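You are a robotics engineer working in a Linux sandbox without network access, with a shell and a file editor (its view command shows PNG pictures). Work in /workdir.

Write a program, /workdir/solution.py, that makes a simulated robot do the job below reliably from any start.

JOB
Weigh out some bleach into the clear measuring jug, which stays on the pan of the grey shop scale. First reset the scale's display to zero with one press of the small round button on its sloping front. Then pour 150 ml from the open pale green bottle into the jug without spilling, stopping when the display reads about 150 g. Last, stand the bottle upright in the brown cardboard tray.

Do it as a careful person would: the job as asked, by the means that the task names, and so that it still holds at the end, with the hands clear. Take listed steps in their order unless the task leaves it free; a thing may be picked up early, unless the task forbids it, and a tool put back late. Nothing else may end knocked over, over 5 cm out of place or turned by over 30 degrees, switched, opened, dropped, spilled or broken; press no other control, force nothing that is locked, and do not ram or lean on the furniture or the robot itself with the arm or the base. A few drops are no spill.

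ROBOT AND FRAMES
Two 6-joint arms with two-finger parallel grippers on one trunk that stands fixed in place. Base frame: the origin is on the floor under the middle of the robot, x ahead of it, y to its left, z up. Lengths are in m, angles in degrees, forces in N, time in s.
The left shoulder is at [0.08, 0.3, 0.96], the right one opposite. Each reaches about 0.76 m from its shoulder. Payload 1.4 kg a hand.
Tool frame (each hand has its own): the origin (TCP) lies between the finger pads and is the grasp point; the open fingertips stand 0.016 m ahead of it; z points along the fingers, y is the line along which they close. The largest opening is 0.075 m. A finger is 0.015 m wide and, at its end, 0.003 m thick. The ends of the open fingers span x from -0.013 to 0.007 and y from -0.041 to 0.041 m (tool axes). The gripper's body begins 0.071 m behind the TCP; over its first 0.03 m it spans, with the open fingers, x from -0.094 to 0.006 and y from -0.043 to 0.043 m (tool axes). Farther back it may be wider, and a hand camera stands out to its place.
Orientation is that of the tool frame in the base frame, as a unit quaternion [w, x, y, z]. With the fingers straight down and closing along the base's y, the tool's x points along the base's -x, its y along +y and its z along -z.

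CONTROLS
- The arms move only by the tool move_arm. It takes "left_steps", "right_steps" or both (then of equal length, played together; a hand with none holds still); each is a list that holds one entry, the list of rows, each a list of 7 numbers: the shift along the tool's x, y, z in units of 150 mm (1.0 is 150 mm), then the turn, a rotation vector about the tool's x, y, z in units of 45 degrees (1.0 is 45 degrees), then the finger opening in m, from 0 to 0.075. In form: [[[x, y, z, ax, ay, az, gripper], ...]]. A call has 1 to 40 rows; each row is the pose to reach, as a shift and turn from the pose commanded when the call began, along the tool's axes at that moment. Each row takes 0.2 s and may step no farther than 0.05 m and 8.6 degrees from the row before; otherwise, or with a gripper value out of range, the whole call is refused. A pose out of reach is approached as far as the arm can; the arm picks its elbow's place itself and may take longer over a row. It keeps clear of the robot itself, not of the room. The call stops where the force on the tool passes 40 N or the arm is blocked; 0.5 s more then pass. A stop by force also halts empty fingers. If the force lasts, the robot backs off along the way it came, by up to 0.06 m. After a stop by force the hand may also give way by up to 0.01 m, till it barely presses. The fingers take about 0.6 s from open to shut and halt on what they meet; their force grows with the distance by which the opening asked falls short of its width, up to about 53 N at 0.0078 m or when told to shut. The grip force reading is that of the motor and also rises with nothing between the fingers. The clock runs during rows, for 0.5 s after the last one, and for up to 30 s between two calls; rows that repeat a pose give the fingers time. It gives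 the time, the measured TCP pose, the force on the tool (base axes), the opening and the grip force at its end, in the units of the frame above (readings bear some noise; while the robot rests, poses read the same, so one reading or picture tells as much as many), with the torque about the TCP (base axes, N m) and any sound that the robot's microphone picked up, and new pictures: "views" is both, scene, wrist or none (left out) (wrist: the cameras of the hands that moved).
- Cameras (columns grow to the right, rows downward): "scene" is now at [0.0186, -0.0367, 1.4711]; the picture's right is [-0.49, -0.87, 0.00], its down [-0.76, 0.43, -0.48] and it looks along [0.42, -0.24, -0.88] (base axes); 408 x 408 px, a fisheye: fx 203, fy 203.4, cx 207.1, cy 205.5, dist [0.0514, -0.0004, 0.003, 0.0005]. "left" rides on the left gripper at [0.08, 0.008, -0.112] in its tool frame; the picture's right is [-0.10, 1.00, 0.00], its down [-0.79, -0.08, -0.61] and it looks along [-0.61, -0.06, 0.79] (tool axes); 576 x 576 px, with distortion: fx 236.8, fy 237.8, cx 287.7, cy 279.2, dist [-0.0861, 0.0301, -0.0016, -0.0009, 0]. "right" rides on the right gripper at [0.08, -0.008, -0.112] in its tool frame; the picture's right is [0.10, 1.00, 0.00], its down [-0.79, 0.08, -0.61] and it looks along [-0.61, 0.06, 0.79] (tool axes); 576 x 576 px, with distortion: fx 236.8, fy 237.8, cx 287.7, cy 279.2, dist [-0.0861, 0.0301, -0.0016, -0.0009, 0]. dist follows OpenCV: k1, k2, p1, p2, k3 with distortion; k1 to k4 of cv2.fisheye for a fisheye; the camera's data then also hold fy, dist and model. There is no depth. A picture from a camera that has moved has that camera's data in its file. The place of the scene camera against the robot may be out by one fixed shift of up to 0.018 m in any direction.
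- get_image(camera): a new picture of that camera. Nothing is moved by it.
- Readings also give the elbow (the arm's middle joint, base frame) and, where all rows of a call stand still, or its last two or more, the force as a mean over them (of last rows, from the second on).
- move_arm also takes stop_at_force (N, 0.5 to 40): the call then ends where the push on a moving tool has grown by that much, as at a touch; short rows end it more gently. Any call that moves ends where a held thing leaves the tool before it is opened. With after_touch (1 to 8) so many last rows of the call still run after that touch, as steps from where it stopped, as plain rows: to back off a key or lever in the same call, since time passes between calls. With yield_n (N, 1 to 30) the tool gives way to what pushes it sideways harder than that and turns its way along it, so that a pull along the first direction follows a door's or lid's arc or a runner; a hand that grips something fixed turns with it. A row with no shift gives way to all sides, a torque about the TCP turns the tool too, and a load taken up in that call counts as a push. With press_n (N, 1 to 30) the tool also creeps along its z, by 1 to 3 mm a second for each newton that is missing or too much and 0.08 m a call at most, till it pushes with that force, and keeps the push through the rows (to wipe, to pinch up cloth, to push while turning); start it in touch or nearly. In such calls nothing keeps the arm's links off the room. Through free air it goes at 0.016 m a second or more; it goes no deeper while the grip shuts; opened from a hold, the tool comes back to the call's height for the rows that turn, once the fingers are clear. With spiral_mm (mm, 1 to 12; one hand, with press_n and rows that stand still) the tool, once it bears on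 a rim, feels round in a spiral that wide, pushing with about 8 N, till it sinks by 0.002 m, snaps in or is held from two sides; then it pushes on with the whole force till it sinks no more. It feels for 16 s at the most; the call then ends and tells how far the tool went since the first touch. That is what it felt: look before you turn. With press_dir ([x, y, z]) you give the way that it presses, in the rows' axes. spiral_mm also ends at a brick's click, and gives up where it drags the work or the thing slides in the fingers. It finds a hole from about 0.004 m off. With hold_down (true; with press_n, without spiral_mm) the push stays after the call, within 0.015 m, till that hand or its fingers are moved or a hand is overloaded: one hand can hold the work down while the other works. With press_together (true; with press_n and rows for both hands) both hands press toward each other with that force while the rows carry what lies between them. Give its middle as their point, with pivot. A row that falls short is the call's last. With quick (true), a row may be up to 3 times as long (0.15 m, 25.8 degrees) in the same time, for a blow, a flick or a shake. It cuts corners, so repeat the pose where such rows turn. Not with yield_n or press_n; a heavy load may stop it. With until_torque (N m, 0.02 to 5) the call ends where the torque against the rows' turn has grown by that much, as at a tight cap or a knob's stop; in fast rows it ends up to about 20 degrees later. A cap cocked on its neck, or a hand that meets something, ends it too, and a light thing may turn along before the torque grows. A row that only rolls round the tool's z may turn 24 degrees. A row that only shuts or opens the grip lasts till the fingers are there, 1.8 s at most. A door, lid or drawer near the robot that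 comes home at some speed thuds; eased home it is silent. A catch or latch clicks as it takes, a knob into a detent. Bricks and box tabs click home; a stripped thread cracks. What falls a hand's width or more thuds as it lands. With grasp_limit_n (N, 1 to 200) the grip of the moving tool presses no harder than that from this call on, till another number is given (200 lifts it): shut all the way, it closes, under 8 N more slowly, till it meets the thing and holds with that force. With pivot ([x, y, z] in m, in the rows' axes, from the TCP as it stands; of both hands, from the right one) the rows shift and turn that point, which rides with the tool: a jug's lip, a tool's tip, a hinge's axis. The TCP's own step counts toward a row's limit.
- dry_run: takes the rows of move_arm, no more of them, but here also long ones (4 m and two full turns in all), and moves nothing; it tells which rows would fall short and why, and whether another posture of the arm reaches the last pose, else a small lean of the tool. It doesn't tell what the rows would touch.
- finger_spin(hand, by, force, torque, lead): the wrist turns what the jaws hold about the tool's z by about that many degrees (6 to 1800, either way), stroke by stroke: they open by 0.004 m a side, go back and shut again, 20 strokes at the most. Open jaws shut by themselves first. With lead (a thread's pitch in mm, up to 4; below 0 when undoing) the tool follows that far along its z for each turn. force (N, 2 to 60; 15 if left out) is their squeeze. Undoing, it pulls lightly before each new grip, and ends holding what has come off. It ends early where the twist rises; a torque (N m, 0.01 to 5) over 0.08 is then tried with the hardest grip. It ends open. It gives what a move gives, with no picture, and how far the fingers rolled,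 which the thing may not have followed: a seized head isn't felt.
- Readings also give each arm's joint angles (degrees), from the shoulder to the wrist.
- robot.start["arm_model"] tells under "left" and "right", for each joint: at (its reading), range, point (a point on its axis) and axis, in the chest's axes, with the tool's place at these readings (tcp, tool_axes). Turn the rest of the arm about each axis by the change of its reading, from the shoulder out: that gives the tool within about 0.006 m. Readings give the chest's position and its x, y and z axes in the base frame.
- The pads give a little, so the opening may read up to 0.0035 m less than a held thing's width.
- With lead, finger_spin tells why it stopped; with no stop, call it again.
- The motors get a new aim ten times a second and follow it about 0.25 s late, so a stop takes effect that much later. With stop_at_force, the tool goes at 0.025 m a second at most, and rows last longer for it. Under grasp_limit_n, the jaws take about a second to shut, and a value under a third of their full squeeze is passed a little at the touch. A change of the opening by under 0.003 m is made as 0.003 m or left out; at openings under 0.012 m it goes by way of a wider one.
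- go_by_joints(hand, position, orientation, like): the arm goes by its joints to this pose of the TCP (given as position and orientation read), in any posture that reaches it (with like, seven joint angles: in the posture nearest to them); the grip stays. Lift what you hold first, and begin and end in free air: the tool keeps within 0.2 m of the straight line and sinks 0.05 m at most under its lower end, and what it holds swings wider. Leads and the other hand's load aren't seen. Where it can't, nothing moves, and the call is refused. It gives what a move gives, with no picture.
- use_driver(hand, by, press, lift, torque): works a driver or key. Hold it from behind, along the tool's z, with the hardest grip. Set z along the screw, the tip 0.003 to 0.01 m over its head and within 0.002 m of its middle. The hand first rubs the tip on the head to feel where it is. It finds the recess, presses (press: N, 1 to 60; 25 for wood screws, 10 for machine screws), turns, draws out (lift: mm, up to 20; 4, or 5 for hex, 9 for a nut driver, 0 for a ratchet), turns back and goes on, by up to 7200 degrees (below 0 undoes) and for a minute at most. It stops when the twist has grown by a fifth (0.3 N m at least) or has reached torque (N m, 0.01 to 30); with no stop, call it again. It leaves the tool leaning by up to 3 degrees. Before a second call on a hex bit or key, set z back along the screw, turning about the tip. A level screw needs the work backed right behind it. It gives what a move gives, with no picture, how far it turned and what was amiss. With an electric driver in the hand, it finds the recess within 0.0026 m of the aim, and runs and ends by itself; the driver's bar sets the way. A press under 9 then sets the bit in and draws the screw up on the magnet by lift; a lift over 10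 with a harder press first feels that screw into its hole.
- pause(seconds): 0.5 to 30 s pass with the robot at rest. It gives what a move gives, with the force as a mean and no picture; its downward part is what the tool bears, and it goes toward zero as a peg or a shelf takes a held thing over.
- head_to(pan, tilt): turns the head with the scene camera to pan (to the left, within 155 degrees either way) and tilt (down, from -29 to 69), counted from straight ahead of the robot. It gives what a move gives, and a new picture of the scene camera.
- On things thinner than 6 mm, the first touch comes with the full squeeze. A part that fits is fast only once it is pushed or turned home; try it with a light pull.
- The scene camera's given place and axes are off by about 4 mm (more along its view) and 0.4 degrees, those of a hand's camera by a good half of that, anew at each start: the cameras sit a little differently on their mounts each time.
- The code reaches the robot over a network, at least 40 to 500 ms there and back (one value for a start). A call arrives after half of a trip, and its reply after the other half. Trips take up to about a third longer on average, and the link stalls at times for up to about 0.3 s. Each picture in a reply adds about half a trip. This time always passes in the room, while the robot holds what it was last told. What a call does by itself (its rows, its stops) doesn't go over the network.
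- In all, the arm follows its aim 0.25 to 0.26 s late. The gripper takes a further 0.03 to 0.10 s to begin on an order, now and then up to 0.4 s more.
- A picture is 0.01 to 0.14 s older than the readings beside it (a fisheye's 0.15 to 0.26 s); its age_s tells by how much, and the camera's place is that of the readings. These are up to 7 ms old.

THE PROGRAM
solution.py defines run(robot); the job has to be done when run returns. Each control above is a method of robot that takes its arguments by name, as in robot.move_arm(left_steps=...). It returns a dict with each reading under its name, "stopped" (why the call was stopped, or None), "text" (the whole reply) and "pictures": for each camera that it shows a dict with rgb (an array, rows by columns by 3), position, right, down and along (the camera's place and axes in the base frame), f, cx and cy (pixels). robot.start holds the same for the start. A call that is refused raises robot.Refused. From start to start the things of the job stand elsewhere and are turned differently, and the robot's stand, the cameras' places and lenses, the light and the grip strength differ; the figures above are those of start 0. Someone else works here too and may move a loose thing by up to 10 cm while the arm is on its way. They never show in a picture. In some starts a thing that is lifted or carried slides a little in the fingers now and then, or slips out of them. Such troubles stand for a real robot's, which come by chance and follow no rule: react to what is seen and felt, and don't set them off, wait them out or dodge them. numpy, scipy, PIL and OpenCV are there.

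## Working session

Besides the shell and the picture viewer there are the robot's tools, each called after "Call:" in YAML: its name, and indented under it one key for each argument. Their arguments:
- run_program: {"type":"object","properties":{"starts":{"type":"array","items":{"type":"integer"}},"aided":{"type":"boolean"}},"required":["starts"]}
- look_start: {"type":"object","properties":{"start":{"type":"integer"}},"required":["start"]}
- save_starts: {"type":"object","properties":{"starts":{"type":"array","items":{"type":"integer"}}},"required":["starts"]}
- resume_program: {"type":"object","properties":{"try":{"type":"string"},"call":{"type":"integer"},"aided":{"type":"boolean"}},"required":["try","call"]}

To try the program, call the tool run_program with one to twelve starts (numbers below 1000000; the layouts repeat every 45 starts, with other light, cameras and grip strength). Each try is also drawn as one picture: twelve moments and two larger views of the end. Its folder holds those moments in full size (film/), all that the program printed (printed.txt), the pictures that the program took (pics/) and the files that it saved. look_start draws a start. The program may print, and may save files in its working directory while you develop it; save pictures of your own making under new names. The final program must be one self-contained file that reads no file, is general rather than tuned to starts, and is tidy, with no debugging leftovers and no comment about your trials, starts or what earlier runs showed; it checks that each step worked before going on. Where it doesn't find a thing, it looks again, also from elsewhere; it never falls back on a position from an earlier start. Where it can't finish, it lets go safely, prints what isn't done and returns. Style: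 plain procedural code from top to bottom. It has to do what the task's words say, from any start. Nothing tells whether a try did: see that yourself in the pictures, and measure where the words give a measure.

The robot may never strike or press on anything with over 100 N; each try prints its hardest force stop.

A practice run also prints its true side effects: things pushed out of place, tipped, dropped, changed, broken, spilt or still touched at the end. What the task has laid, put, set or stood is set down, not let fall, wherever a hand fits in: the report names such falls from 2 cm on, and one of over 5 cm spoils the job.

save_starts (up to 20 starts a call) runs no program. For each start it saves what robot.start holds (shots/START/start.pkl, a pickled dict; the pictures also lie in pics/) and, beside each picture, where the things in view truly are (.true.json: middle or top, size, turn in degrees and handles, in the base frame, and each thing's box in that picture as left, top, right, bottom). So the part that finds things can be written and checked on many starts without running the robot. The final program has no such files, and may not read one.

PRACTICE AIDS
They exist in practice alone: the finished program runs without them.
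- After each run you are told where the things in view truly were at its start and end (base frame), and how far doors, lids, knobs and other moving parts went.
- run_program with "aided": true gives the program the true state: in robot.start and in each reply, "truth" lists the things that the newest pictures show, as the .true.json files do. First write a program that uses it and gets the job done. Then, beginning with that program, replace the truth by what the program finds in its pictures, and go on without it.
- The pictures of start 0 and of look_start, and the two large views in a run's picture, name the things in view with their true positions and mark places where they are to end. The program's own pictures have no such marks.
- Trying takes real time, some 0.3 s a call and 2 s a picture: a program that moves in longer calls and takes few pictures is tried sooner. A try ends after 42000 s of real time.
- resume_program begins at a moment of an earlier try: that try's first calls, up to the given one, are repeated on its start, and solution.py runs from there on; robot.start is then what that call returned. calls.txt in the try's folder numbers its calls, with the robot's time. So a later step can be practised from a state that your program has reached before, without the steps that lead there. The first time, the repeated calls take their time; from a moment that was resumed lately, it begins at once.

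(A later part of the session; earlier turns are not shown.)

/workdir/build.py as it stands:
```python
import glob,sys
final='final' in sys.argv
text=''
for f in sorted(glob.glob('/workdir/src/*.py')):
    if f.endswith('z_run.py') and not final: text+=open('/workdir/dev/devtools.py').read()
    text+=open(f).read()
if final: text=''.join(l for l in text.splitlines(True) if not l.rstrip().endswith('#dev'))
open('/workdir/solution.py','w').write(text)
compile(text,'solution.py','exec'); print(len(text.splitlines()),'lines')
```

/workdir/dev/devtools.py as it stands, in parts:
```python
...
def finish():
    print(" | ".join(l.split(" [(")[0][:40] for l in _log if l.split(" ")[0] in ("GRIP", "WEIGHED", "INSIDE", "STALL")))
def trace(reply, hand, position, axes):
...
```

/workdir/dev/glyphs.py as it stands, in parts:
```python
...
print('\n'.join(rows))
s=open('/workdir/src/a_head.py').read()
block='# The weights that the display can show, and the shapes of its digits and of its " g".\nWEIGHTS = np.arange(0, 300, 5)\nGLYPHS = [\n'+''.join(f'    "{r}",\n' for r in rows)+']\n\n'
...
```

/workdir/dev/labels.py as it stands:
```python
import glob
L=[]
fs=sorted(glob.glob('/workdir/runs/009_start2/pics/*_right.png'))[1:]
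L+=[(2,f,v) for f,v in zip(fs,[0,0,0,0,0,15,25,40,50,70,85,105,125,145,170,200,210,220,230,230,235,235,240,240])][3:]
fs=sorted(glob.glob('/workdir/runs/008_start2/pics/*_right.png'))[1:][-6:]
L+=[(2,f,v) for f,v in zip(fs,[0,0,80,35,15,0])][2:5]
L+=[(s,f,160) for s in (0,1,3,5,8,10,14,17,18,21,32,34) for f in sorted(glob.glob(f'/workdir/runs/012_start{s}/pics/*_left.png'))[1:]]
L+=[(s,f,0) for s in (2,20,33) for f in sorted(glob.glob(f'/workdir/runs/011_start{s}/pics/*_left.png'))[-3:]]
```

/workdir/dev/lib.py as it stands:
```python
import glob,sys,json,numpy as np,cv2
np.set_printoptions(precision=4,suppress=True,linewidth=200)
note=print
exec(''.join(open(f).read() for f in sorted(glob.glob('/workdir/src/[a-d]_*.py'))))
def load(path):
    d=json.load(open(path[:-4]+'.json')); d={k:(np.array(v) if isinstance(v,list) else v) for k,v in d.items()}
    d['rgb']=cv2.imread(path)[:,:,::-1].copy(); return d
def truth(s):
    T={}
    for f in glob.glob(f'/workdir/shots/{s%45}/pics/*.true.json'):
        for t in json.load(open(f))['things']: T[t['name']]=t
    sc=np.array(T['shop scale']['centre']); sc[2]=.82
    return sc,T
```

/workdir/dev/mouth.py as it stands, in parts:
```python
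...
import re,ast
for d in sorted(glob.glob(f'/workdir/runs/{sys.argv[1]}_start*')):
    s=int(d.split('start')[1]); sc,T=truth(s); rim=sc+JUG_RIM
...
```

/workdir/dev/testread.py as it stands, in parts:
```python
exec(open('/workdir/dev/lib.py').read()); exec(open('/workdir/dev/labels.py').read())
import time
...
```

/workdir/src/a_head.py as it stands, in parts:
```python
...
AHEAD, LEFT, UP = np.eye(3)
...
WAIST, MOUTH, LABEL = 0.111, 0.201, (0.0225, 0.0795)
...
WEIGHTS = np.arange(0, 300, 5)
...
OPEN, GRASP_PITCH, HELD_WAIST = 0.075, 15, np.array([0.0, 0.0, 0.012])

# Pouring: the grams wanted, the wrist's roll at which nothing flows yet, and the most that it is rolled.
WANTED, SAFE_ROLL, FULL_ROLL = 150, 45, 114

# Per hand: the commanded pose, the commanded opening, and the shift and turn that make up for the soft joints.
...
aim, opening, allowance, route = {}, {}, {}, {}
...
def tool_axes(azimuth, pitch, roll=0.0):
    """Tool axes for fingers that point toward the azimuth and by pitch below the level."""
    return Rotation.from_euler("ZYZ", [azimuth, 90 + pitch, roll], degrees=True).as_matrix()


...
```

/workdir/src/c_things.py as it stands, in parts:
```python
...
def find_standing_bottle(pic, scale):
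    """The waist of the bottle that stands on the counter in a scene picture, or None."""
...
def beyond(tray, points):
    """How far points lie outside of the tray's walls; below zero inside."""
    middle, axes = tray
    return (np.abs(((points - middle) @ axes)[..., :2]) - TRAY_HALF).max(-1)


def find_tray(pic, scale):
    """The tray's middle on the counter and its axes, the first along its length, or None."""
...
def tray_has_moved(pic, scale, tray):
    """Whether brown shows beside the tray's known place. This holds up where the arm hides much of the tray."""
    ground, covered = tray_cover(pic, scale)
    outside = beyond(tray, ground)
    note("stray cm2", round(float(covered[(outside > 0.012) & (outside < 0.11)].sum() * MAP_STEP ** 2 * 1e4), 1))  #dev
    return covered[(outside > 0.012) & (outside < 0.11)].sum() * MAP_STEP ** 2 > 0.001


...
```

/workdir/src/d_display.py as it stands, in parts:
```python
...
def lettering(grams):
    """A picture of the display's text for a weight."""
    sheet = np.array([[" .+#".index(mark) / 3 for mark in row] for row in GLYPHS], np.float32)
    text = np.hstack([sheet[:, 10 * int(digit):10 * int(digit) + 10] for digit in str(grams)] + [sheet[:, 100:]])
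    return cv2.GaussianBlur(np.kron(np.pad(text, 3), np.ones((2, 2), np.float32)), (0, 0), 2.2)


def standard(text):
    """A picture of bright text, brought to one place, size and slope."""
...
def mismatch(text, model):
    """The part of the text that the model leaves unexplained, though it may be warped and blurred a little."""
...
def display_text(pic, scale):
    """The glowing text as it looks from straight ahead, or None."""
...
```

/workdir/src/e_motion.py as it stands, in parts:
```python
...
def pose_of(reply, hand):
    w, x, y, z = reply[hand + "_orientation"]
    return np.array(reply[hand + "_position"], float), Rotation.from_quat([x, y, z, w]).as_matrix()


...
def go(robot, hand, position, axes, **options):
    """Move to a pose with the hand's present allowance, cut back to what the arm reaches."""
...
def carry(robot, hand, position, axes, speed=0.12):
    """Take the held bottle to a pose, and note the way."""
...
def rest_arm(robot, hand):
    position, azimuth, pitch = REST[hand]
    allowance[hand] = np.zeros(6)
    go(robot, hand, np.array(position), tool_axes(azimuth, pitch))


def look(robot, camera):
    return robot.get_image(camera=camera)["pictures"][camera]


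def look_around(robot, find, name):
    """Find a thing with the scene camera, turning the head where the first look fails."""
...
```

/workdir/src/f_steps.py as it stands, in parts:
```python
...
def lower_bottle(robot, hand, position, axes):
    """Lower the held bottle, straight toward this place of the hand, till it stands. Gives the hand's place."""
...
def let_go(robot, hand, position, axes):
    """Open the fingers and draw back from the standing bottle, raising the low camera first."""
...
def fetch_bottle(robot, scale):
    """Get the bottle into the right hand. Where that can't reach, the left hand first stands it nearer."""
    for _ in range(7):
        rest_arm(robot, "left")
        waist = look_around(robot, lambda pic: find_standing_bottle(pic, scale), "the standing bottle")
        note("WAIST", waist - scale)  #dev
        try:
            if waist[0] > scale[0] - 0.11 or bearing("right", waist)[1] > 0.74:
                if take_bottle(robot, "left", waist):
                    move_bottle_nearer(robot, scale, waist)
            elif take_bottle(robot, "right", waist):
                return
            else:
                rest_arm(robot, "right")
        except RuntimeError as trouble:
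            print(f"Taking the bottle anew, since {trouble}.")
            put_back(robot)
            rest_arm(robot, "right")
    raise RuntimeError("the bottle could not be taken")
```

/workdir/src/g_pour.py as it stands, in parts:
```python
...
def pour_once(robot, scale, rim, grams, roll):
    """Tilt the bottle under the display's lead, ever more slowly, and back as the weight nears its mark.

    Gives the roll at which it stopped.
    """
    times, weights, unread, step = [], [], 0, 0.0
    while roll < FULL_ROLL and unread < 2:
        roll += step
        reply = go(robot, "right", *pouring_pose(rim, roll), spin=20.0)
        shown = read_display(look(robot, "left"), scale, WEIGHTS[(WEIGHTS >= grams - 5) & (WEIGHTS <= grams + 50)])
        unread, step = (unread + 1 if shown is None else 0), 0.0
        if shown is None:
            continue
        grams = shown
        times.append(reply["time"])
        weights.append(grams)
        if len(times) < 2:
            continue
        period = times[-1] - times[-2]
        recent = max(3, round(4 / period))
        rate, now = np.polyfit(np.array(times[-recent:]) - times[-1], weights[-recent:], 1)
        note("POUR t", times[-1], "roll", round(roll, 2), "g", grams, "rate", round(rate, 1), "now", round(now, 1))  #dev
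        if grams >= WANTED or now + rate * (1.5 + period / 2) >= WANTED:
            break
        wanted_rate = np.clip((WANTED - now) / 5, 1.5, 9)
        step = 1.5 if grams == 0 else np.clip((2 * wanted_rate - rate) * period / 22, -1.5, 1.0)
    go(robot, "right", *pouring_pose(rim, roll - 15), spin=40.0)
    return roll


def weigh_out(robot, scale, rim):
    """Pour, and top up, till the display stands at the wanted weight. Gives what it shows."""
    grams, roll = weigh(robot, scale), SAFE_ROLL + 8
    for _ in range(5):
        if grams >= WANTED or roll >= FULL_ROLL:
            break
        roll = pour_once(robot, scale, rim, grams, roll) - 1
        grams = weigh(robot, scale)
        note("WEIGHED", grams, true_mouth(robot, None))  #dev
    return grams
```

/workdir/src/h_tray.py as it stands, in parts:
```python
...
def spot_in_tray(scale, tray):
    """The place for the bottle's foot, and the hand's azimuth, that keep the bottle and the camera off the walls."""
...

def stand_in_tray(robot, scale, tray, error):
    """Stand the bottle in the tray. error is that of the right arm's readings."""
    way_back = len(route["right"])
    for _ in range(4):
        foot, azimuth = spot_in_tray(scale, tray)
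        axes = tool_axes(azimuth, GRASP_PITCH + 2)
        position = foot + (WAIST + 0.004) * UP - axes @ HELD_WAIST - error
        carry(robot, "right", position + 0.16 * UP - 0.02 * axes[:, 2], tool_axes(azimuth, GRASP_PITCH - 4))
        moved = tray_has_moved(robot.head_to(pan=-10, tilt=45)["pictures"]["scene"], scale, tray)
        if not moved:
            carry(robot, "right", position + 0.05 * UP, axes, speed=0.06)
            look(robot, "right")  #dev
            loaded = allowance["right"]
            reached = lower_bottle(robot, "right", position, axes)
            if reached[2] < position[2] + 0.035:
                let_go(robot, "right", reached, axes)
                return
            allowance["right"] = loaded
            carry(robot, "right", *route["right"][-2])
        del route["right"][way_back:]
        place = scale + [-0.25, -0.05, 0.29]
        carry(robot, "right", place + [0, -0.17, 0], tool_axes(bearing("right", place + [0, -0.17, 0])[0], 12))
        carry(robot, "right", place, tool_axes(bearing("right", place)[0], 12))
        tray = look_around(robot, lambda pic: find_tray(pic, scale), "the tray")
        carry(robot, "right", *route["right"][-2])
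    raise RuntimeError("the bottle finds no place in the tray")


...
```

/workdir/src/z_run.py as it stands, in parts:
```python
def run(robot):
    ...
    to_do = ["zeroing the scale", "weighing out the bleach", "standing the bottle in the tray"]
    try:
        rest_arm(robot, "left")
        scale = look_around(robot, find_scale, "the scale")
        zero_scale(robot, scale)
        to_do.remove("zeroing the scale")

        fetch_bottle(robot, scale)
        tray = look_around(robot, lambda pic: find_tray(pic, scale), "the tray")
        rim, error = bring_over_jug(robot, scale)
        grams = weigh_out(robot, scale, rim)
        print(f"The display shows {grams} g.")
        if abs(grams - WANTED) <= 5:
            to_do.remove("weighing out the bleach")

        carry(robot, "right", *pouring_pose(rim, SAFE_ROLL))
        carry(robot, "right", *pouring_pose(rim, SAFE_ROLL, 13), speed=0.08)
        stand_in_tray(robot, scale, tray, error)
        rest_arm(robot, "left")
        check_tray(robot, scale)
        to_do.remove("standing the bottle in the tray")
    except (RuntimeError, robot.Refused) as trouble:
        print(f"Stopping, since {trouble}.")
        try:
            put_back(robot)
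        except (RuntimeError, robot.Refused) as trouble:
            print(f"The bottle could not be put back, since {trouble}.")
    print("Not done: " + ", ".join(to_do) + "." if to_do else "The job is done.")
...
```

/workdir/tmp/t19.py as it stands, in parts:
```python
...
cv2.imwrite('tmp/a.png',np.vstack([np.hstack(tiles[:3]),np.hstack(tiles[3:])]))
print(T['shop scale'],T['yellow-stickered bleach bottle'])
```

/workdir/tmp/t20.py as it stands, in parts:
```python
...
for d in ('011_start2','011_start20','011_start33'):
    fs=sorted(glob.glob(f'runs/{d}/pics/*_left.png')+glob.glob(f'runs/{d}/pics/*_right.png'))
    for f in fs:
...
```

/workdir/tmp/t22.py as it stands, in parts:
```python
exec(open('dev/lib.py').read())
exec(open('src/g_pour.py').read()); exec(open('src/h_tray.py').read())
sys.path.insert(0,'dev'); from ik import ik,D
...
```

```bash
cd /workdir && sed -n '/^WAIST/,/^jug/p' runs/013_start33/log.txt | sed '/^jug/q' | sed 's/ q \[[^]]*\]//; s/yellow-stickered bleach//; s/{.*//' | cut -c1-150
```

```text
WAIST [0.092 0.228 0.111]
30 l t 44.7 p [0.616 0.251 0.978] lag [-4.  3. -1.] [-0.3  0.7  0.6] al [0. 0. 0. 0. 0. 0.] F [-5.  1. -1.] w 0.075  
   TRUTH bleach cap [0.85, 0.27, 0.83] tilt 0 yaw 0.0 
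bottle [0.771 0.222 0.892] [ 0.053 -0.     0.999] 0.78
32 l t 47.6 p [0.679 0.233 0.898] lag [-2.  3.  1.] [-0.   0.6  0.3] al [0. 0. 0. 0. 0. 0.] F [-1.  0.  2.] w 0.075  
bottle [0.785 0.223 0.897] [ 0.153 -0.024  0.988] 0.93
34 l t 49.5 p [0.73  0.228 0.91 ] lag [-1.  0.  5.] [-0.2 -0.5  0.2] al [0. 0. 0. 0. 0. 0.] F [-10.   1.   0.] w 0.075  
35 l t 50.3 p [0.731 0.228 0.906] lag [-1.  0.  5.] [-0.2 -0.6  0.3] al [ 1. -0. -5.  0.  0. -0.] F [-6.  0.  2.] w 0.075  
bottle [0.778 0.226 0.909] [ 0.139 -0.021  0.99 ] 0.94
37 l t 51.7 p [0.754 0.226 0.914] lag [-1. -2.  6.] [-0.1 -0.6  0.3] al [ 1. -0. -5.  0.  0. -0.] F [-10.   1.  -0.] w 0.075  
bottle [0.775 0.226 0.915] [ 0.131 -0.019  0.991] 0.84
39 l t 53.2 p [0.774 0.226 0.916] lag [ 1. -1.  5.] [-0.2 -0.5  0.1] al [ 1. -0. -5.  0.  0. -0.] F [ 4. -1.  0.] w 0.075  
bottle [0.771 0.225 0.921] [ 0.119 -0.021  0.993] 0.64
41 l t 54.2 p [0.768 0.227 0.902] lag [ -1.   1. -15.] [-0.   1.   0.1] al [ 1. -0. -5.  0.  0. -0.] F [ 9. -0. -1.] w 0.075  
42 l t 55.4 p [0.767 0.226 0.919] lag [ -1.   1. -15.] [-0.1  1.1  0.1] al [ 1. -1. 13.  0. -1. -0.] F [11. -2. -0.] w 0.075  
bottle [0.772 0.224 0.92 ] [ 0.121 -0.022  0.992] 0.67
44 l t 57.5 p [0.767 0.226 0.919] lag [ -1.   1. -15.] [-0.   1.1 -0.1] al [ 1. -1. 13.  0. -1. -0.] F [ 1. -0. -0.] w 0.0611  
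GRIP left 0.0611
   TRUTH  bottle [0.762, 0.229, 0.946] tilt 3 yaw -80.0 
45 l t 60.3 p [0.756 0.226 0.948] lag [-13.   2. -59.] [ 0.8  8.3 -0.2] al [ 1. -1. 53. -0. -6. -0.] F [16. -2. -3.] w 0.0611  
   TRUTH  bottle [0.774, 0.229, 0.976] tilt 2 yaw -80.0 
46 l t 61.3 p [0.766 0.225 0.976] lag [-13.   1. -37.] [ 0.8  6.4 -0.1] al [11. -2. 58. -1. -8.  0.] F [-16.   1.  -5.] w 0.0611  
   TRUTH  bottle [0.778, 0.228, 0.951] tilt 1 yaw -80.0 
47 l t 62.5 p [0.769 0.226 0.953] lag [-11.   1. -40.] [0.9 7.  0.1] al [13. -1. 39. -1. -7.  0.] F [-19.   1.  -5.] w 0.0611  
   TRUTH  bottle [0.766, 0.229, 0.94] tilt 3 yaw -80.0 
49 l t 63.6 p [0.759 0.226 0.943] lag [-11.   2. -65.] [ 1.1  9.3 -0.1] al [13. -1. 39. -1. -7.  0.] F [13. -1. -4.] w 0.0611  
   TRUTH  bottle [0.764, 0.229, 0.969] tilt 1 yaw -80.0 
50 l t 65.0 p [0.758 0.226 0.97 ] lag [-10.   2. -63.] [ 1.  9. -0.] al [11. -2. 63. -1. -9.  0.] F [13. -2. -4.] w 0.0611  
   TRUTH  bottle [0.53, 0.215, 1.005] tilt 3 yaw -84.0 
51 l t 68.4 p [0.538 0.216 0.994] lag [ -9.   3. -39.] [1.2 7.1 0.2] al [11. -2. 63. -1. -9.  0.] F [ 3.  0. -3.] w 0.0611  
   TRUTH  bottle [0.523, 0.216, 0.992] tilt 2 yaw -84.0 
52 l t 69.8 p [0.531 0.216 0.98 ] lag [-13.   5. -30.] [1.3 6.4 0.1] al [ 9. -3. 41. -1. -7. -0.] F [ 2. -0. -2.] w 0.0611  
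   TRUTH  bottle [0.526, 0.214, 0.981] tilt 1 yaw -84.0 
53 l t 70.9 p [0.534 0.215 0.97 ] lag [-14.   5. -31.] [1.2 6.2 0.3] al [13. -5. 31. -1. -6. -0.] F [-5.  3. -2.] w 0.0611  
   TRUTH  bottle [0.526, 0.213, 0.973] tilt 1 yaw -84.0 
54 l t 72.1 p [0.534 0.214 0.961] lag [-14.   4. -31.] [1.3 6.6 0.1] al [13. -5. 58. -1. -6. -0.] F [ 2.  0. -1.] w 0.0611  
   TRUTH  bottle [0.525, 0.213, 0.966] tilt 1 yaw -84.0 
55 l t 73.2 p [0.533 0.215 0.955] lag [-15.   5. -30.] [1.3 6.6 0.1] al [13. -5. 50. -1. -6. -0.] F [-2.  1. -1.] w 0.0611  
   TRUTH  bottle [0.525, 0.213, 0.958] tilt 1 yaw -84.0 
56 l t 74.2 p [0.533 0.215 0.947] lag [-14.   5. -30.] [1.2 6.3 0.3] al [12. -4. 42. -1. -6. -0.] F [ 0.  1. -1.] w 0.0611  
   TRUTH  bottle [0.525, 0.214, 0.951] tilt 1 yaw -84.0 
57 l t 75.2 p [0.533 0.214 0.939] lag [-15.   4. -29.] [1.2 6.3 0.1] al [12. -4. 34. -1. -6. -0.] F [ 1. -0. -0.] w 0.0611  
   TRUTH  bottle [0.525, 0.213, 0.942] tilt 1 yaw -84.0 
58 l t 76.2 p [0.533 0.215 0.931] lag [-14.   4. -30.] [1.2 6.2 0.3] al [12. -4. 26. -1. -6. -0.] F [-0.  0. -0.] w 0.0611  
   TRUTH  bottle [0.526, 0.213, 0.933] tilt 1 yaw -84.0 
59 l t 77.2 p [0.534 0.215 0.922] lag [-14.   4. -31.] [1.2 6.3 0.3] al [12. -4. 18. -1. -6. -0.] F [ 0. -0. -2.] w 0.0611  
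   TRUTH  bottle [0.525, 0.213, 0.928] tilt 1 yaw -84.0 
60 l t 78.2 p [0.533 0.214 0.917] lag [-15.   4. -28.] [1.2 6.4 0.1] al [12. -4. 10. -1. -6. -0.] F [-1.  0.  0.] w 0.0611  
   TRUTH  bottle [0.524, 0.214, 0.921] tilt 0 yaw -84.0 
61 l t 79.2 p [0.532 0.214 0.909] lag [-15.   4. -27.] [1.3 6.2 0.1] al [11. -4.  2. -1. -6. -0.] F [ 0.  1. -2.] w 0.0611  
   TRUTH  bottle [0.527, 0.213, 0.921] tilt 2 yaw -84.0 
62 l t 80.2 p [0.535 0.214 0.908] lag [-11.   3. -20.] [0.9 4.7 0.2] al [11. -4. -6. -1. -6. -0.] F [1. 0. 2.] w 0.0611  
63 l t 81.2 p [0.535 0.214 0.908] lag [ -8.   3. -12.] [0.7 3.1 0.3] al [  8.  -3. -14.  -1.  -4.  -0.] F [-3.  1.  0.] w 0.0611  
64 l t 82.2 p [0.536 0.215 0.908] lag [-5.  2. -5.] [0.3 1.3 0.2] al [  5.  -2. -22.  -1.  -3.  -0.] F [-3. -0.  2.] w 0.0611  
65 l t 83.2 p [0.536 0.215 0.908] lag [-1.  1.  3.] [ 0.1 -0.3  0.1] al [  2.  -1. -30.  -0.  -1.  -0.] F [-3.  0.  3.] w 0.0611  
66 l t 84.2 p [0.538 0.215 0.908] lag [ 3.  0. 11.] [-0.2 -1.8  0.2] al [  0.   0. -38.  -0.  -0.  -0.] F [-3. -1.  3.] w 0.0613  
   TRUTH  bottle [0.532, 0.212, 0.92] tilt 0 yaw -84.0 
67 l t 85.2 p [0.543 0.214 0.907] lag [ 8. -1. 18.] [-0.6 -3.1  0.2] al [  0.   0. -46.  -0.  -0.  -0.] F [-2. -2.  3.] w 0.0613  
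STALL left [ 0.008 -0.001 -0.028]
   TRUTH  bottle [0.535, 0.211, 0.921] tilt 1 yaw -84.0 
68 l t 86.4 p [0.546 0.214 0.908] lag [ 3. -1.  5.] [-0.4 -1.8  0.2] al [0. 0. 0. 0. 0. 0.] F [-1. -1. -1.] w 0.0613  
69 l t 88.2 p [0.543 0.214 0.903] lag [-0.  0.  0.] [ 0.  -0.3  0.3] al [0. 0. 0. 0. 0. 0.] F [-0. -0. -2.] w 0.075  
70 l t 89.8 p [0.518 0.219 0.904] lag [-1.  1. -7.] [0.3 0.4 0. ] al [0. 0. 0. 0. 0. 0.] F [ 0.  1. -4.] w 0.075  
71 l t 91.4 p [0.479 0.226 0.934] lag [5. 1. 2.] [ 0.  -0.7 -0.1] al [0. 0. 0. 0. 0. 0.] F [ 4.  0. -1.] w 0.075  
72 l t 92.8 p [0.423 0.237 0.991] lag [-1.  3. -5.] [ 0.2  0.3 -0.2] al [0. 0. 0. 0. 0. 0.] F [-2.  1. -4.] w 0.075  
73 l t 95.8 p [0.33  0.45  1.077] lag [-0. -0. -3.] [-0.2 -0.1  0.2] al [0. 0. 0. 0. 0. 0.] F [-2. -2. -4.] w 0.075  
bottle in scene [0.517 0.219 0.934] 0.55
WAIST [-0.15   0.212  0.111]
75 r t 100.8 p [0.424 0.108 0.98 ] lag [-1. -6.  1.] [-0.3  0.5 -0.6] al [0. 0. 0. 0. 0. 0.] F [-3. -4. -1.] w 0.0748  
bottle [0.526 0.22  0.957] [ 0.011 -0.008  1.   ] 0.86
77 r t 102.9 p [0.463 0.151 0.958] lag [-4. -1.  1.] [-0.3  0.1  0. ] al [0. 0. 0. 0. 0. 0.] F [-6. -7.  3.] w 0.0748  
bottle [0.527 0.216 0.954] [ 0.008 -0.008  1.   ] 0.95
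79 r t 104.6 p [0.488 0.174 0.96 ] lag [-2. -0.  6.] [ 0.6 -0.4  0.1] al [0. 0. 0. 0. 0. 0.] F [-5. -5.  1.] w 0.0748  
80 r t 105.4 p [0.49  0.175 0.954] lag [-3.  0.  5.] [ 0.5 -0.5  0.2] al [ 2.  0. -5. -1.  0. -0.] F [-5. -3.  0.] w 0.0748  
bottle [0.527 0.216 0.954] [-0.001 -0.017  1.   ] 0.97
82 r t 106.8 p [0.51  0.198 0.954] lag [-2. -0.  5.] [ 0.6 -0.4  0.2] al [ 2.  0. -5. -1.  0. -0.] F [-7. -8.  0.] w 0.0748  
bottle [0.526 0.216 0.953] [-0.004 -0.015  1.   ] 0.83
84 r t 108.2 p [0.526 0.214 0.955] lag [-0. -1.  8.] [ 0.5 -0.4  0.1] al [ 2.  0. -5. -1.  0. -0.] F [-10. -10.   0.] w 0.0748  
bottle [0.526 0.218 0.952] [-0.008 -0.017  1.   ] 0.67
86 r t 110.3 p [0.525 0.215 0.956] lag [-1.  0.  9.] [ 0.6 -0.5  0.2] al [ 2.  0. -5. -1.  0. -0.] F [-5. -5.  0.] w 0.0624  
GRIP right 0.0624
   TRUTH  bottle [0.529, 0.205, 0.922] tilt 0 yaw -84.0 
87 r t 113.8 p [0.522 0.208 0.97 ] lag [ -6.  -7. -56.] [-5.7  5.3  0.1] al [ 2.  0. 35.  3. -3. -0.] F [ 0.  2. -5.] w 0.063  
   TRUTH  bottle [0.535, 0.211, 0.943] tilt 2 yaw -84.0 
88 r t 115.2 p [0.526 0.214 0.991] lag [ -5.  -7. -54.] [-6.1  5.6 -0. ] al [ 6.  6. 54.  5. -5. -0.] F [ 1.  1. -2.] w 0.063  
tray (array([ 0.767, -0.348,  0.823]), 6) 0.93
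   TRUTH  bottle [0.512, 0.215, 1.019] tilt 2 yaw -84.0 
91 r t 118.5 p [0.502 0.217 1.068] lag [  1.  -3. -62.] [-6.5  5.3  0.2] al [ 6.  6. 54.  5. -5. -0.] F [ 8.  7. -4.] w 0.0628  
   TRUTH  bottle [0.505, 0.213, 1.034] tilt 4 yaw -81.0 
92 r t 119.5 p [0.496 0.215 1.083] lag [  1.  -3. -55.] [-6.6  5.3  0.3] al [-0.  4. 61.  6. -5. -0.] F [ 8.  9. -1.] w 0.0626  
   TRUTH  bottle [0.464, -0.006, 1.093] tilt 8 yaw -94.0 
93 r t 123.1 p [ 0.458 -0.009  1.136] lag [  0.   1. -39.] [-4.4  5.5  0. ] al [-0.  4. 61.  6. -5. -0.] F [ 4.  3. -1.] w 0.0626  
   TRUTH  bottle [0.46, -0.013, 1.068] tilt 6 yaw -94.0 
94 r t 124.5 p [ 0.454 -0.015  1.111] lag [ -4.  -1. -43.] [-4.6  6.5 -0.2] al [-0. -0. 41.  5. -6.  0.] F [ 3.  3. -1.] w 0.0626  
   TRUTH  bottle [0.461, -0.191, 1.081] tilt 7 yaw -115.0 
95 r t 127.5 p [ 0.454 -0.194  1.121] lag [ -3.   0. -34.] [-1.8  6.4  0.1] al [-0. -0. 41.  5. -6.  0.] F [ 3.  2. -2.] w 0.0626  
   TRUTH  bottle [0.462, -0.195, 1.076] tilt 7 yaw -115.0 
96 r t 128.6 p [ 0.454 -0.195  1.115] lag [ -6.  -2. -33.] [-1.4  6.8  0.2] al [ 3. -0. 35.  2. -6.  0.] F [2. 0. 1.] w 0.0626  
97 l t 132.8 p [0.546 0.18  1.214] lag [-2.  3.  0.] [-0.3  0.4  0.5] al [0. 0. 0. 0. 0. 0.] F [-2.  1. -1.] w 0.075  
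watch swing [6.   6.   2.94]
99 l t 134.4 p [0.554 0.179 1.195] lag [-2.  2.  2.] [-0.1 -0.2  0.2] al [0. 0. 0. 0. 0. 0.] F [-5.  1. -5.] w 0.075  
   TRUTH  bottle [0.748, -0.225, 1.09] tilt 45 yaw -118.0 
100 r t 140.2 p [ 0.728 -0.213  1.124] lag [  1.   3. -48.] [0.8 8.1 0.3] al [ 3. -0. 35.  2. -6.  0.] F [-9. -0. -6.] w 0.0626  
   TRUTH  bottle [0.749, -0.228, 1.092] tilt 48 yaw -119.0 
101 r t 141.2 p [ 0.728 -0.214  1.126] lag [  4.   3. -58.] [0.5 9.1 0.3] al [-0. -2. 47. -1. -8. -0.] F [-5. -1. -6.] w 0.0626  
102 r t 142.2 p [ 0.728 -0.214  1.128] lag [  8.   4. -67.] [ 0.1 10.   0.4] al [-4. -3. 57. -1. -9. -0.] F [ 2.  0. -4.] w 0.0626  
103 r t 143.2 p [ 0.728 -0.214  1.129] lag [ 11.   5. -74.] [-0.1 10.8  0.5] al [ -7.  -4.  66.  -0. -10.  -0.] F [ 6.  0. -5.] w 0.0626  
jug [0.002 0.    0.   ] 0.95
```

```bash
cd /workdir && cat > dev/sheet.py <<'E'
# contact sheet of distinct display readings of a run: python3 dev/sheet.py RUN
exec(open('/workdir/dev/lib.py').read())
note=lambda *a:None
import pickle
out=[];tiles=[]
for d in sorted(glob.glob(f'/workdir/runs/{sys.argv[1]}_start*')):
    s=int(d.split('start')[1]); sc,T=truth(s); last=0; prev=None
    for f in sorted(glob.glob(d+'/pics/*_left.png'))[20:]:
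        pic=load(f)
        if pic['position'][2]<1.1: continue
        t=display_text(pic,sc)
        if t is None: continue
        st=standard(t); e=np.array([mismatch(st,standard(lettering(g))) for g in WEIGHTS]); o=np.argsort(e); g=WEIGHTS[o[0]]
        if g==0 or (g==last and e[o[0]]<prev*1.25): continue
        last=g; prev=e[o[0]]; out.append((s,f,int(g)))
        im=cv2.cvtColor((np.clip(t/t.max(),0,1)*255).astype('u1'),cv2.COLOR_GRAY2BGR)[8:-4,20:-20]; im=np.ascontiguousarray(im)
        im=np.vstack([np.zeros((12,im.shape[1],3),'u1'),im])
        cv2.putText(im,f'{len(out)-1}:{g} {e[o[1]]/e[o[0]]:.1f}',(2,12),0,.42,(0,255,255),1); tiles.append(im)
while len(tiles)%12: tiles.append(tiles[0]*0)
cv2.imwrite('/workdir/tmp/a.png',np.vstack([np.hstack(tiles[i:i+12]) for i in range(0,len(tiles),12)]))
pickle.dump(out,open(f'/workdir/tmp/read_{sys.argv[1]}.pkl','wb'))
E
python3 dev/sheet.py 013; cat dev/testread.py
```

```text
exec(open('/workdir/dev/lib.py').read()); exec(open('/workdir/dev/labels.py').read())
import time
T=[standard(lettering(g)) for g in WEIGHTS]; res=[]; tiles={}
for s,f,v in L:
    raw=display_text(load(f),truth(s)[0]); t=standard(raw); m=np.array([mismatch(t,x) for x in T]); k=list(WEIGHTS).index(v); own=m[k]; m[k]=9
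    res.append((round(float(m.min()/own),2),round(float(own),3),v,int(WEIGHTS[m.argmin()]),f[14:])); tiles[f[14:]]=raw/raw.max()*255
res.sort(); print(len(res),'wrong',sum(r[0]<1 for r in res),'worst error',max(r[1] for r in res))
for r in res[:12]: print(r)
cv2.imwrite('tmp/a.png',cv2.resize(np.vstack([np.hstack([tiles[r[4]] for r in res[i:i+4]]) for i in (0,4,8)]),None,fx=2,fy=2))
t=time.time(); read_display(load(f),truth(s)[0]); print(time.time()-t)
```

View /workdir/tmp/a.png

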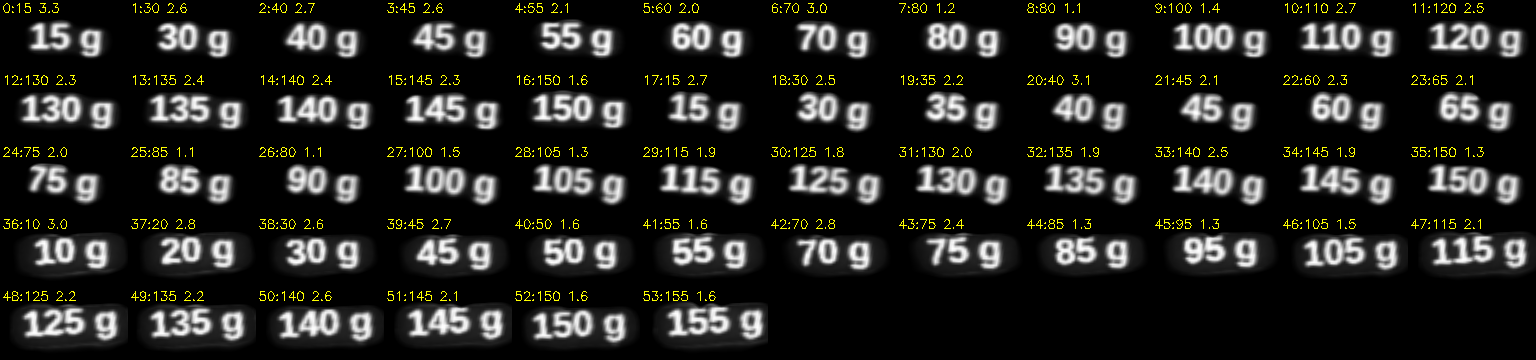

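```bash
cd /workdir && cat >> dev/labels.py <<'E'
import pickle
r=pickle.load(open('/workdir/tmp/read_013.pkl','rb'))
NEW=[(s,f,90 if i in (8,26) else g) for i,(s,f,g) in enumerate(r)]
OLD=L; L=L+NEW
E
sed -i 's/^for s,f,v in L:$/for s,f,v in [x for x in L if "_right" not in x[1]]:/' dev/glyphs.py && python3 dev/glyphs.py 6 0.03 && python3 dev/testread.py
```

```text
0.9890240963855425 (np.float64(0.965), 2.2) Counter({1.8: 43, 2.2: 29, 2.6: 7, 3.0: 3, 1.4: 1})
0.9912289156626507 (np.float64(0.981), 1.8) Counter({1.8: 45, 2.2: 27, 2.6: 7, 3.0: 3, 1.4: 1})
0.9914457831325302 (np.float64(0.983), 3.0) Counter({1.8: 45, 2.2: 27, 2.6: 7, 3.0: 3, 1.4: 1})
0.9915783132530123 (np.float64(0.983), 3.0) Counter({1.8: 45, 2.2: 27, 2.6: 7, 3.0: 3, 1.4: 1})
0.9916867469879518 (np.float64(0.983), 3.0) Counter({1.8: 45, 2.2: 27, 2.6: 7, 3.0: 3, 1.4: 1})
0.9917831325301206 (np.float64(0.983), 3.0) Counter({1.8: 45, 2.2: 27, 2.6: 7, 3.0: 3, 1.4: 1})
. ..+++.      +### .. .+###+.   .+###+.      .+#+...#+++++..   .###+. ..++++++#+  .#####+   +####+.                 
  .#####.   .+#++.    +++++++  .+#+++++      ++++   ++#####+  .+#++#+..+####++++ .+#+++++...#+++++.                 
..##+.+#+. .##++#+. .+##+..+#+.+##...+#+    +#++#. +#+. ...  .+#+..##+  .....+#+..#+. .+#+.+#+..+#+.                
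 .#+   ++.  +  +#.    ..   .++ ...   .++   .#++++. .++       .#+    .       .++...#+.  +++.+#.  .+++        .... + .
.+#+. .+++    .##+.       .+#+      .+#+.  ++..++. +#+....   .#+  .        .+#+ ..#+. .+++.+#.  .+++      .+######++
.+#+.  ++#    .+#.  .    .+##.    +++++   .#+.+#+. .++####+. +#++###+     .+#+.   .+#++#+ .+#+. .#++     .++++..+#.+
.+#+.  ++#    .##.  .   .+#++    .###+.  .##. +#+ .+##++++++..#++++##+    .++.    .++++#+ .+##+++#++     .+++. ..#.+
.+#+. .+++  . .+++. .  .+##+.      .++#..++.  .++.  ..   ++#..#+.  .#+    +#+.  ..#+. .+++. +###++++     .+++. ..#.+
.+#+. .+#+.   .#+#  . .+#+.     .    +#+.+#++++++#.      ++#..#+.  +#+   .+#+   ..#+.  +##   .. .+++.    .+++  ..#.+
 +#+. .+#.     +++   .+#+      +#+   .++.+#####++# .+.   ++# .#+.  ++#   .++.    .#+.  .+#. ..  .++..    .+#+. ..#.+
 .++. .++.  .+++++ + .+++..... +##+..+#+      .+++ ###...+++. +#+..+#+   .++.   ..#+. .+##.+##..+#+.     .+++. .+#.+
. +#####+. +########.+########..+######..     +#+  .+######.. .#####+.   +#+.    .+##+###. .#####+.       .###+#+#.+
   .+#+..   .+...+.# .++++++++   .++++.       .++   .++#++.    .++++.    +#+.      .++++.   .++++.         .+#++.#.+
                                                                                                                .#.+
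                                                                                                         .+++.  .#.+
                                                                                                          .#######..
                                                                                                            .++++. .
107 wrong 0 worst error 0.035
(1.25, 0.035, 160, 180, '012_start21/pics/004_left.png')
(1.36, 0.022, 105, 185, '009_start2/pics/135_right.png')
(1.46, 0.023, 160, 180, '012_start0/pics/005_left.png')
(1.5, 0.027, 160, 150, '012_start18/pics/004_left.png')
(1.51, 0.02, 160, 180, '012_start14/pics/005_left.png')
(1.52, 0.024, 100, 160, '013_start2/pics/192_left.png')
(1.55, 0.016, 200, 290, '009_start2/pics/144_right.png')
(1.58, 0.024, 105, 165, '013_start2/pics/194_left.png')
(1.59, 0.017, 160, 180, '012_start21/pics/007_left.png')
(1.67, 0.023, 160, 150, '012_start3/pics/004_left.png')
(1.69, 0.031, 160, 180, '012_start8/pics/004_left.png')
(1.71, 0.016, 160, 180, '012_start14/pics/007_left.png')
display [155 165] [0.027 0.058]
0.08030271530151367[ WARN:0@6.649] global loadsave.cpp:1063 imwrite_ Unsupported depth image for selected encoder is fallbacked to CV_8U.
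```

```bash
cd /workdir && python3 - <<'E'
s=open('src/g_pour.py').read()
s=s.replace('''        if grams >= WANTED or now + rate * (1.5 + period / 2) >= WANTED:
            break
        wanted_rate = np.clip((WANTED - now) / 5, 1.5, 9)
        step = 1.5 if grams == 0 else np.clip((2 * wanted_rate - rate) * period / 22, -1.5, 1.0)
''','''        if grams >= WANTED or now + rate * (0.3 + period / 2) >= WANTED:
            break
        wanted_rate = np.clip((WANTED - now) / (3 + 2 * period), 2 / max(period, 1), 12)
        step = 1.8 if grams == 0 else np.clip((1.3 * wanted_rate - 0.3 * rate) * period / GRAMS_PER_DEGREE, -1, 1.2)
''').replace('''roll = pour_once(robot, scale, rim, grams, roll) - 1
''','''roll = pour_once(robot, scale, rim, grams, roll) - 2.5
''')
open('src/g_pour.py','w').write(s)
s=open('src/a_head.py').read()
s=s.replace('''# Pouring: the grams wanted, the wrist's roll at which nothing flows yet, and the most that it is rolled.
WANTED, SAFE_ROLL, FULL_ROLL = 150, 45, 114
''','''# Pouring: the grams wanted, the wrist's roll at which nothing flows yet, its most, and what a degree of it lets out.
WANTED, SAFE_ROLL, FULL_ROLL, GRAMS_PER_DEGREE = 150, 45, 114, 22
''')
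open('src/a_head.py','w').write(s)
s=open('src/h_tray.py').read()
a=s.index('def stand_in_tray')
s=s[:a]+'''def stand_in_tray(robot, scale, error):
    """Stand the bottle in the tray. error is that of the right arm's readings."""
    for _ in range(4):
        carry(robot, "right", np.array([0.6, -0.5, 1.14]), tool_axes(-20, GRASP_PITCH - 4))
        tray = look_around(robot, lambda pic: find_tray(pic, scale), "the tray")
        foot, azimuth = spot_in_tray(scale, tray)
        axes = tool_axes(azimuth, GRASP_PITCH)
        position = foot + (WAIST + 0.004) * UP - axes @ HELD_WAIST - error
        above = position + 0.11 * UP, axes
        carry(robot, "right", *above)
        if tray_has_moved(look(robot, "scene"), scale, tray):
            continue
        carry(robot, "right", position + 0.045 * UP, axes, speed=0.06)
        look(robot, "right")  #dev
        if not tray_has_moved(look(robot, "scene"), scale, tray):
            loaded, reached = allowance["right"], lower_bottle(robot, "right", position, axes)
            if reached[2] < position[2] + 0.035:
                let_go(robot, "right", reached, axes)
                return
            allowance["right"] = loaded
        carry(robot, "right", *above, speed=0.06)
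    raise RuntimeError("the bottle finds no place in the tray")


def check_tray(robot, scale):
    """Take the arms away, and see that the bottle stands within the tray's walls."""
    go(robot, "right", np.array([0.38, -0.5, 1.1]), tool_axes(-32, 30))
    rest_arm(robot, "left")
    waist = look_around(robot, lambda pic: find_standing_bottle(pic, scale), "the standing bottle")
    tray = look_around(robot, lambda pic: find_tray(pic, scale), "the tray")
    note("INSIDE", round(-beyond(tray, waist), 3))  #dev
    if beyond(tray, waist) > -0.015:
        raise RuntimeError("the bottle stands outside of the tray")


'''
open('src/h_tray.py','w').write(s)
s=open('src/z_run.py').read()
s=s.replace('''        tray = look_around(robot, lambda pic: find_tray(pic, scale), "the tray")
''','').replace('''        stand_in_tray(robot, scale, tray, error)
        rest_arm(robot, "left")
''','''        stand_in_tray(robot, scale, error)
''')
open('src/z_run.py','w').write(s)
s=open('dev/devtools.py').read()
s=s.replace('''print(" | ".join(l.split(" [(")[0][:40]''','''print(" | ".join(l.split(" [(")[0][:40]''')
open('dev/devtools.py','w').write(s)
E
python3 build.py
python3 - <<'E'
exec(open('/workdir/dev/lib.py').read())
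for s in range(45):
    sc,T=truth(s); b=T['yellow-stickered bleach bottle']['centre']; print(s,sc[:2],np.round(np.array(b[:2])-sc[:2],3),end=' | ' if s%3!=2 else '\n')
E
```

```text
966 lines
0 [ 0.69 -0.1 ] [0.039 0.274] | 1 [ 0.64 -0.05] [-0.116  0.322] | 2 [ 0.64 -0.05] [0.039 0.277]
3 [ 0.64 -0.05] [-0.058  0.215] | 4 [ 0.64 -0.05] [-0.116  0.293] | 5 [0.69 0.  ] [0.027 0.233]
6 [ 0.64 -0.05] [-0.113  0.231] | 7 [ 0.64 -0.05] [-0.129  0.243] | 8 [0.69 0.  ] [-0.049  0.303]
9 [0.64 0.  ] [-0.045  0.246] | 10 [ 0.69 -0.1 ] [-0.028  0.241] | 11 [0.64 0.  ] [0.006 0.305]
12 [ 0.64 -0.05] [-0.12   0.229] | 13 [ 0.64 -0.05] [-0.036  0.304] | 14 [ 0.64 -0.1 ] [-0.062  0.293]
15 [ 0.64 -0.05] [-0.1    0.315] | 16 [0.69 0.  ] [0.013 0.245] | 17 [ 0.69 -0.1 ] [-0.104  0.31 ]
18 [0.64 0.  ] [-0.138  0.318] | 19 [ 0.64 -0.05] [0.073 0.258] | 20 [0.64 0.05] [-0.095  0.313]
21 [ 0.64 -0.1 ] [-0.11   0.233] | 22 [0.64 0.  ] [0.009 0.25 ] | 23 [ 0.64 -0.05] [-0.052  0.233]
24 [ 0.64 -0.05] [-0.052  0.294] | 25 [ 0.64 -0.05] [-0.058  0.285] | 26 [ 0.64 -0.05] [0.032 0.242]
27 [0.64 0.  ] [-0.02   0.268] | 28 [ 0.64 -0.05] [-0.131  0.255] | 29 [ 0.64 -0.1 ] [0.074 0.273]
30 [ 0.64 -0.05] [-0.093  0.273] | 31 [ 0.64 -0.05] [-0.124  0.291] | 32 [ 0.69 -0.1 ] [0.083 0.268]
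33 [0.69 0.  ] [0.083 0.226] | 34 [0.64 0.05] [-0.101  0.283] | 35 [ 0.64 -0.05] [-0.066  0.227]
36 [ 0.64 -0.05] [-0.061  0.284] | 37 [ 0.64 -0.05] [-0.031  0.249] | 38 [ 0.64 -0.1 ] [-0.088  0.293]
39 [0.64 0.  ] [-0.123  0.283] | 40 [ 0.64 -0.05] [-0.1    0.253] | 41 [ 0.64 -0.05] [-0.018  0.285]
42 [ 0.64 -0.05] [-0.01   0.258] | 43 [0.64 0.  ] [-0.04   0.303] | 44 [ 0.69 -0.05] [-0.042  0.309]
```

```bash
cd /workdir && sed -i 's/if waist\[0\] > scale\[0\] - 0.11 or bearing("right", waist)\[1\] > 0.74:/if waist[0] > scale[0] - 0.12 or bearing("right", waist)[1] > 0.735:/' src/f_steps.py && python3 build.py
```

```text
966 lines
```

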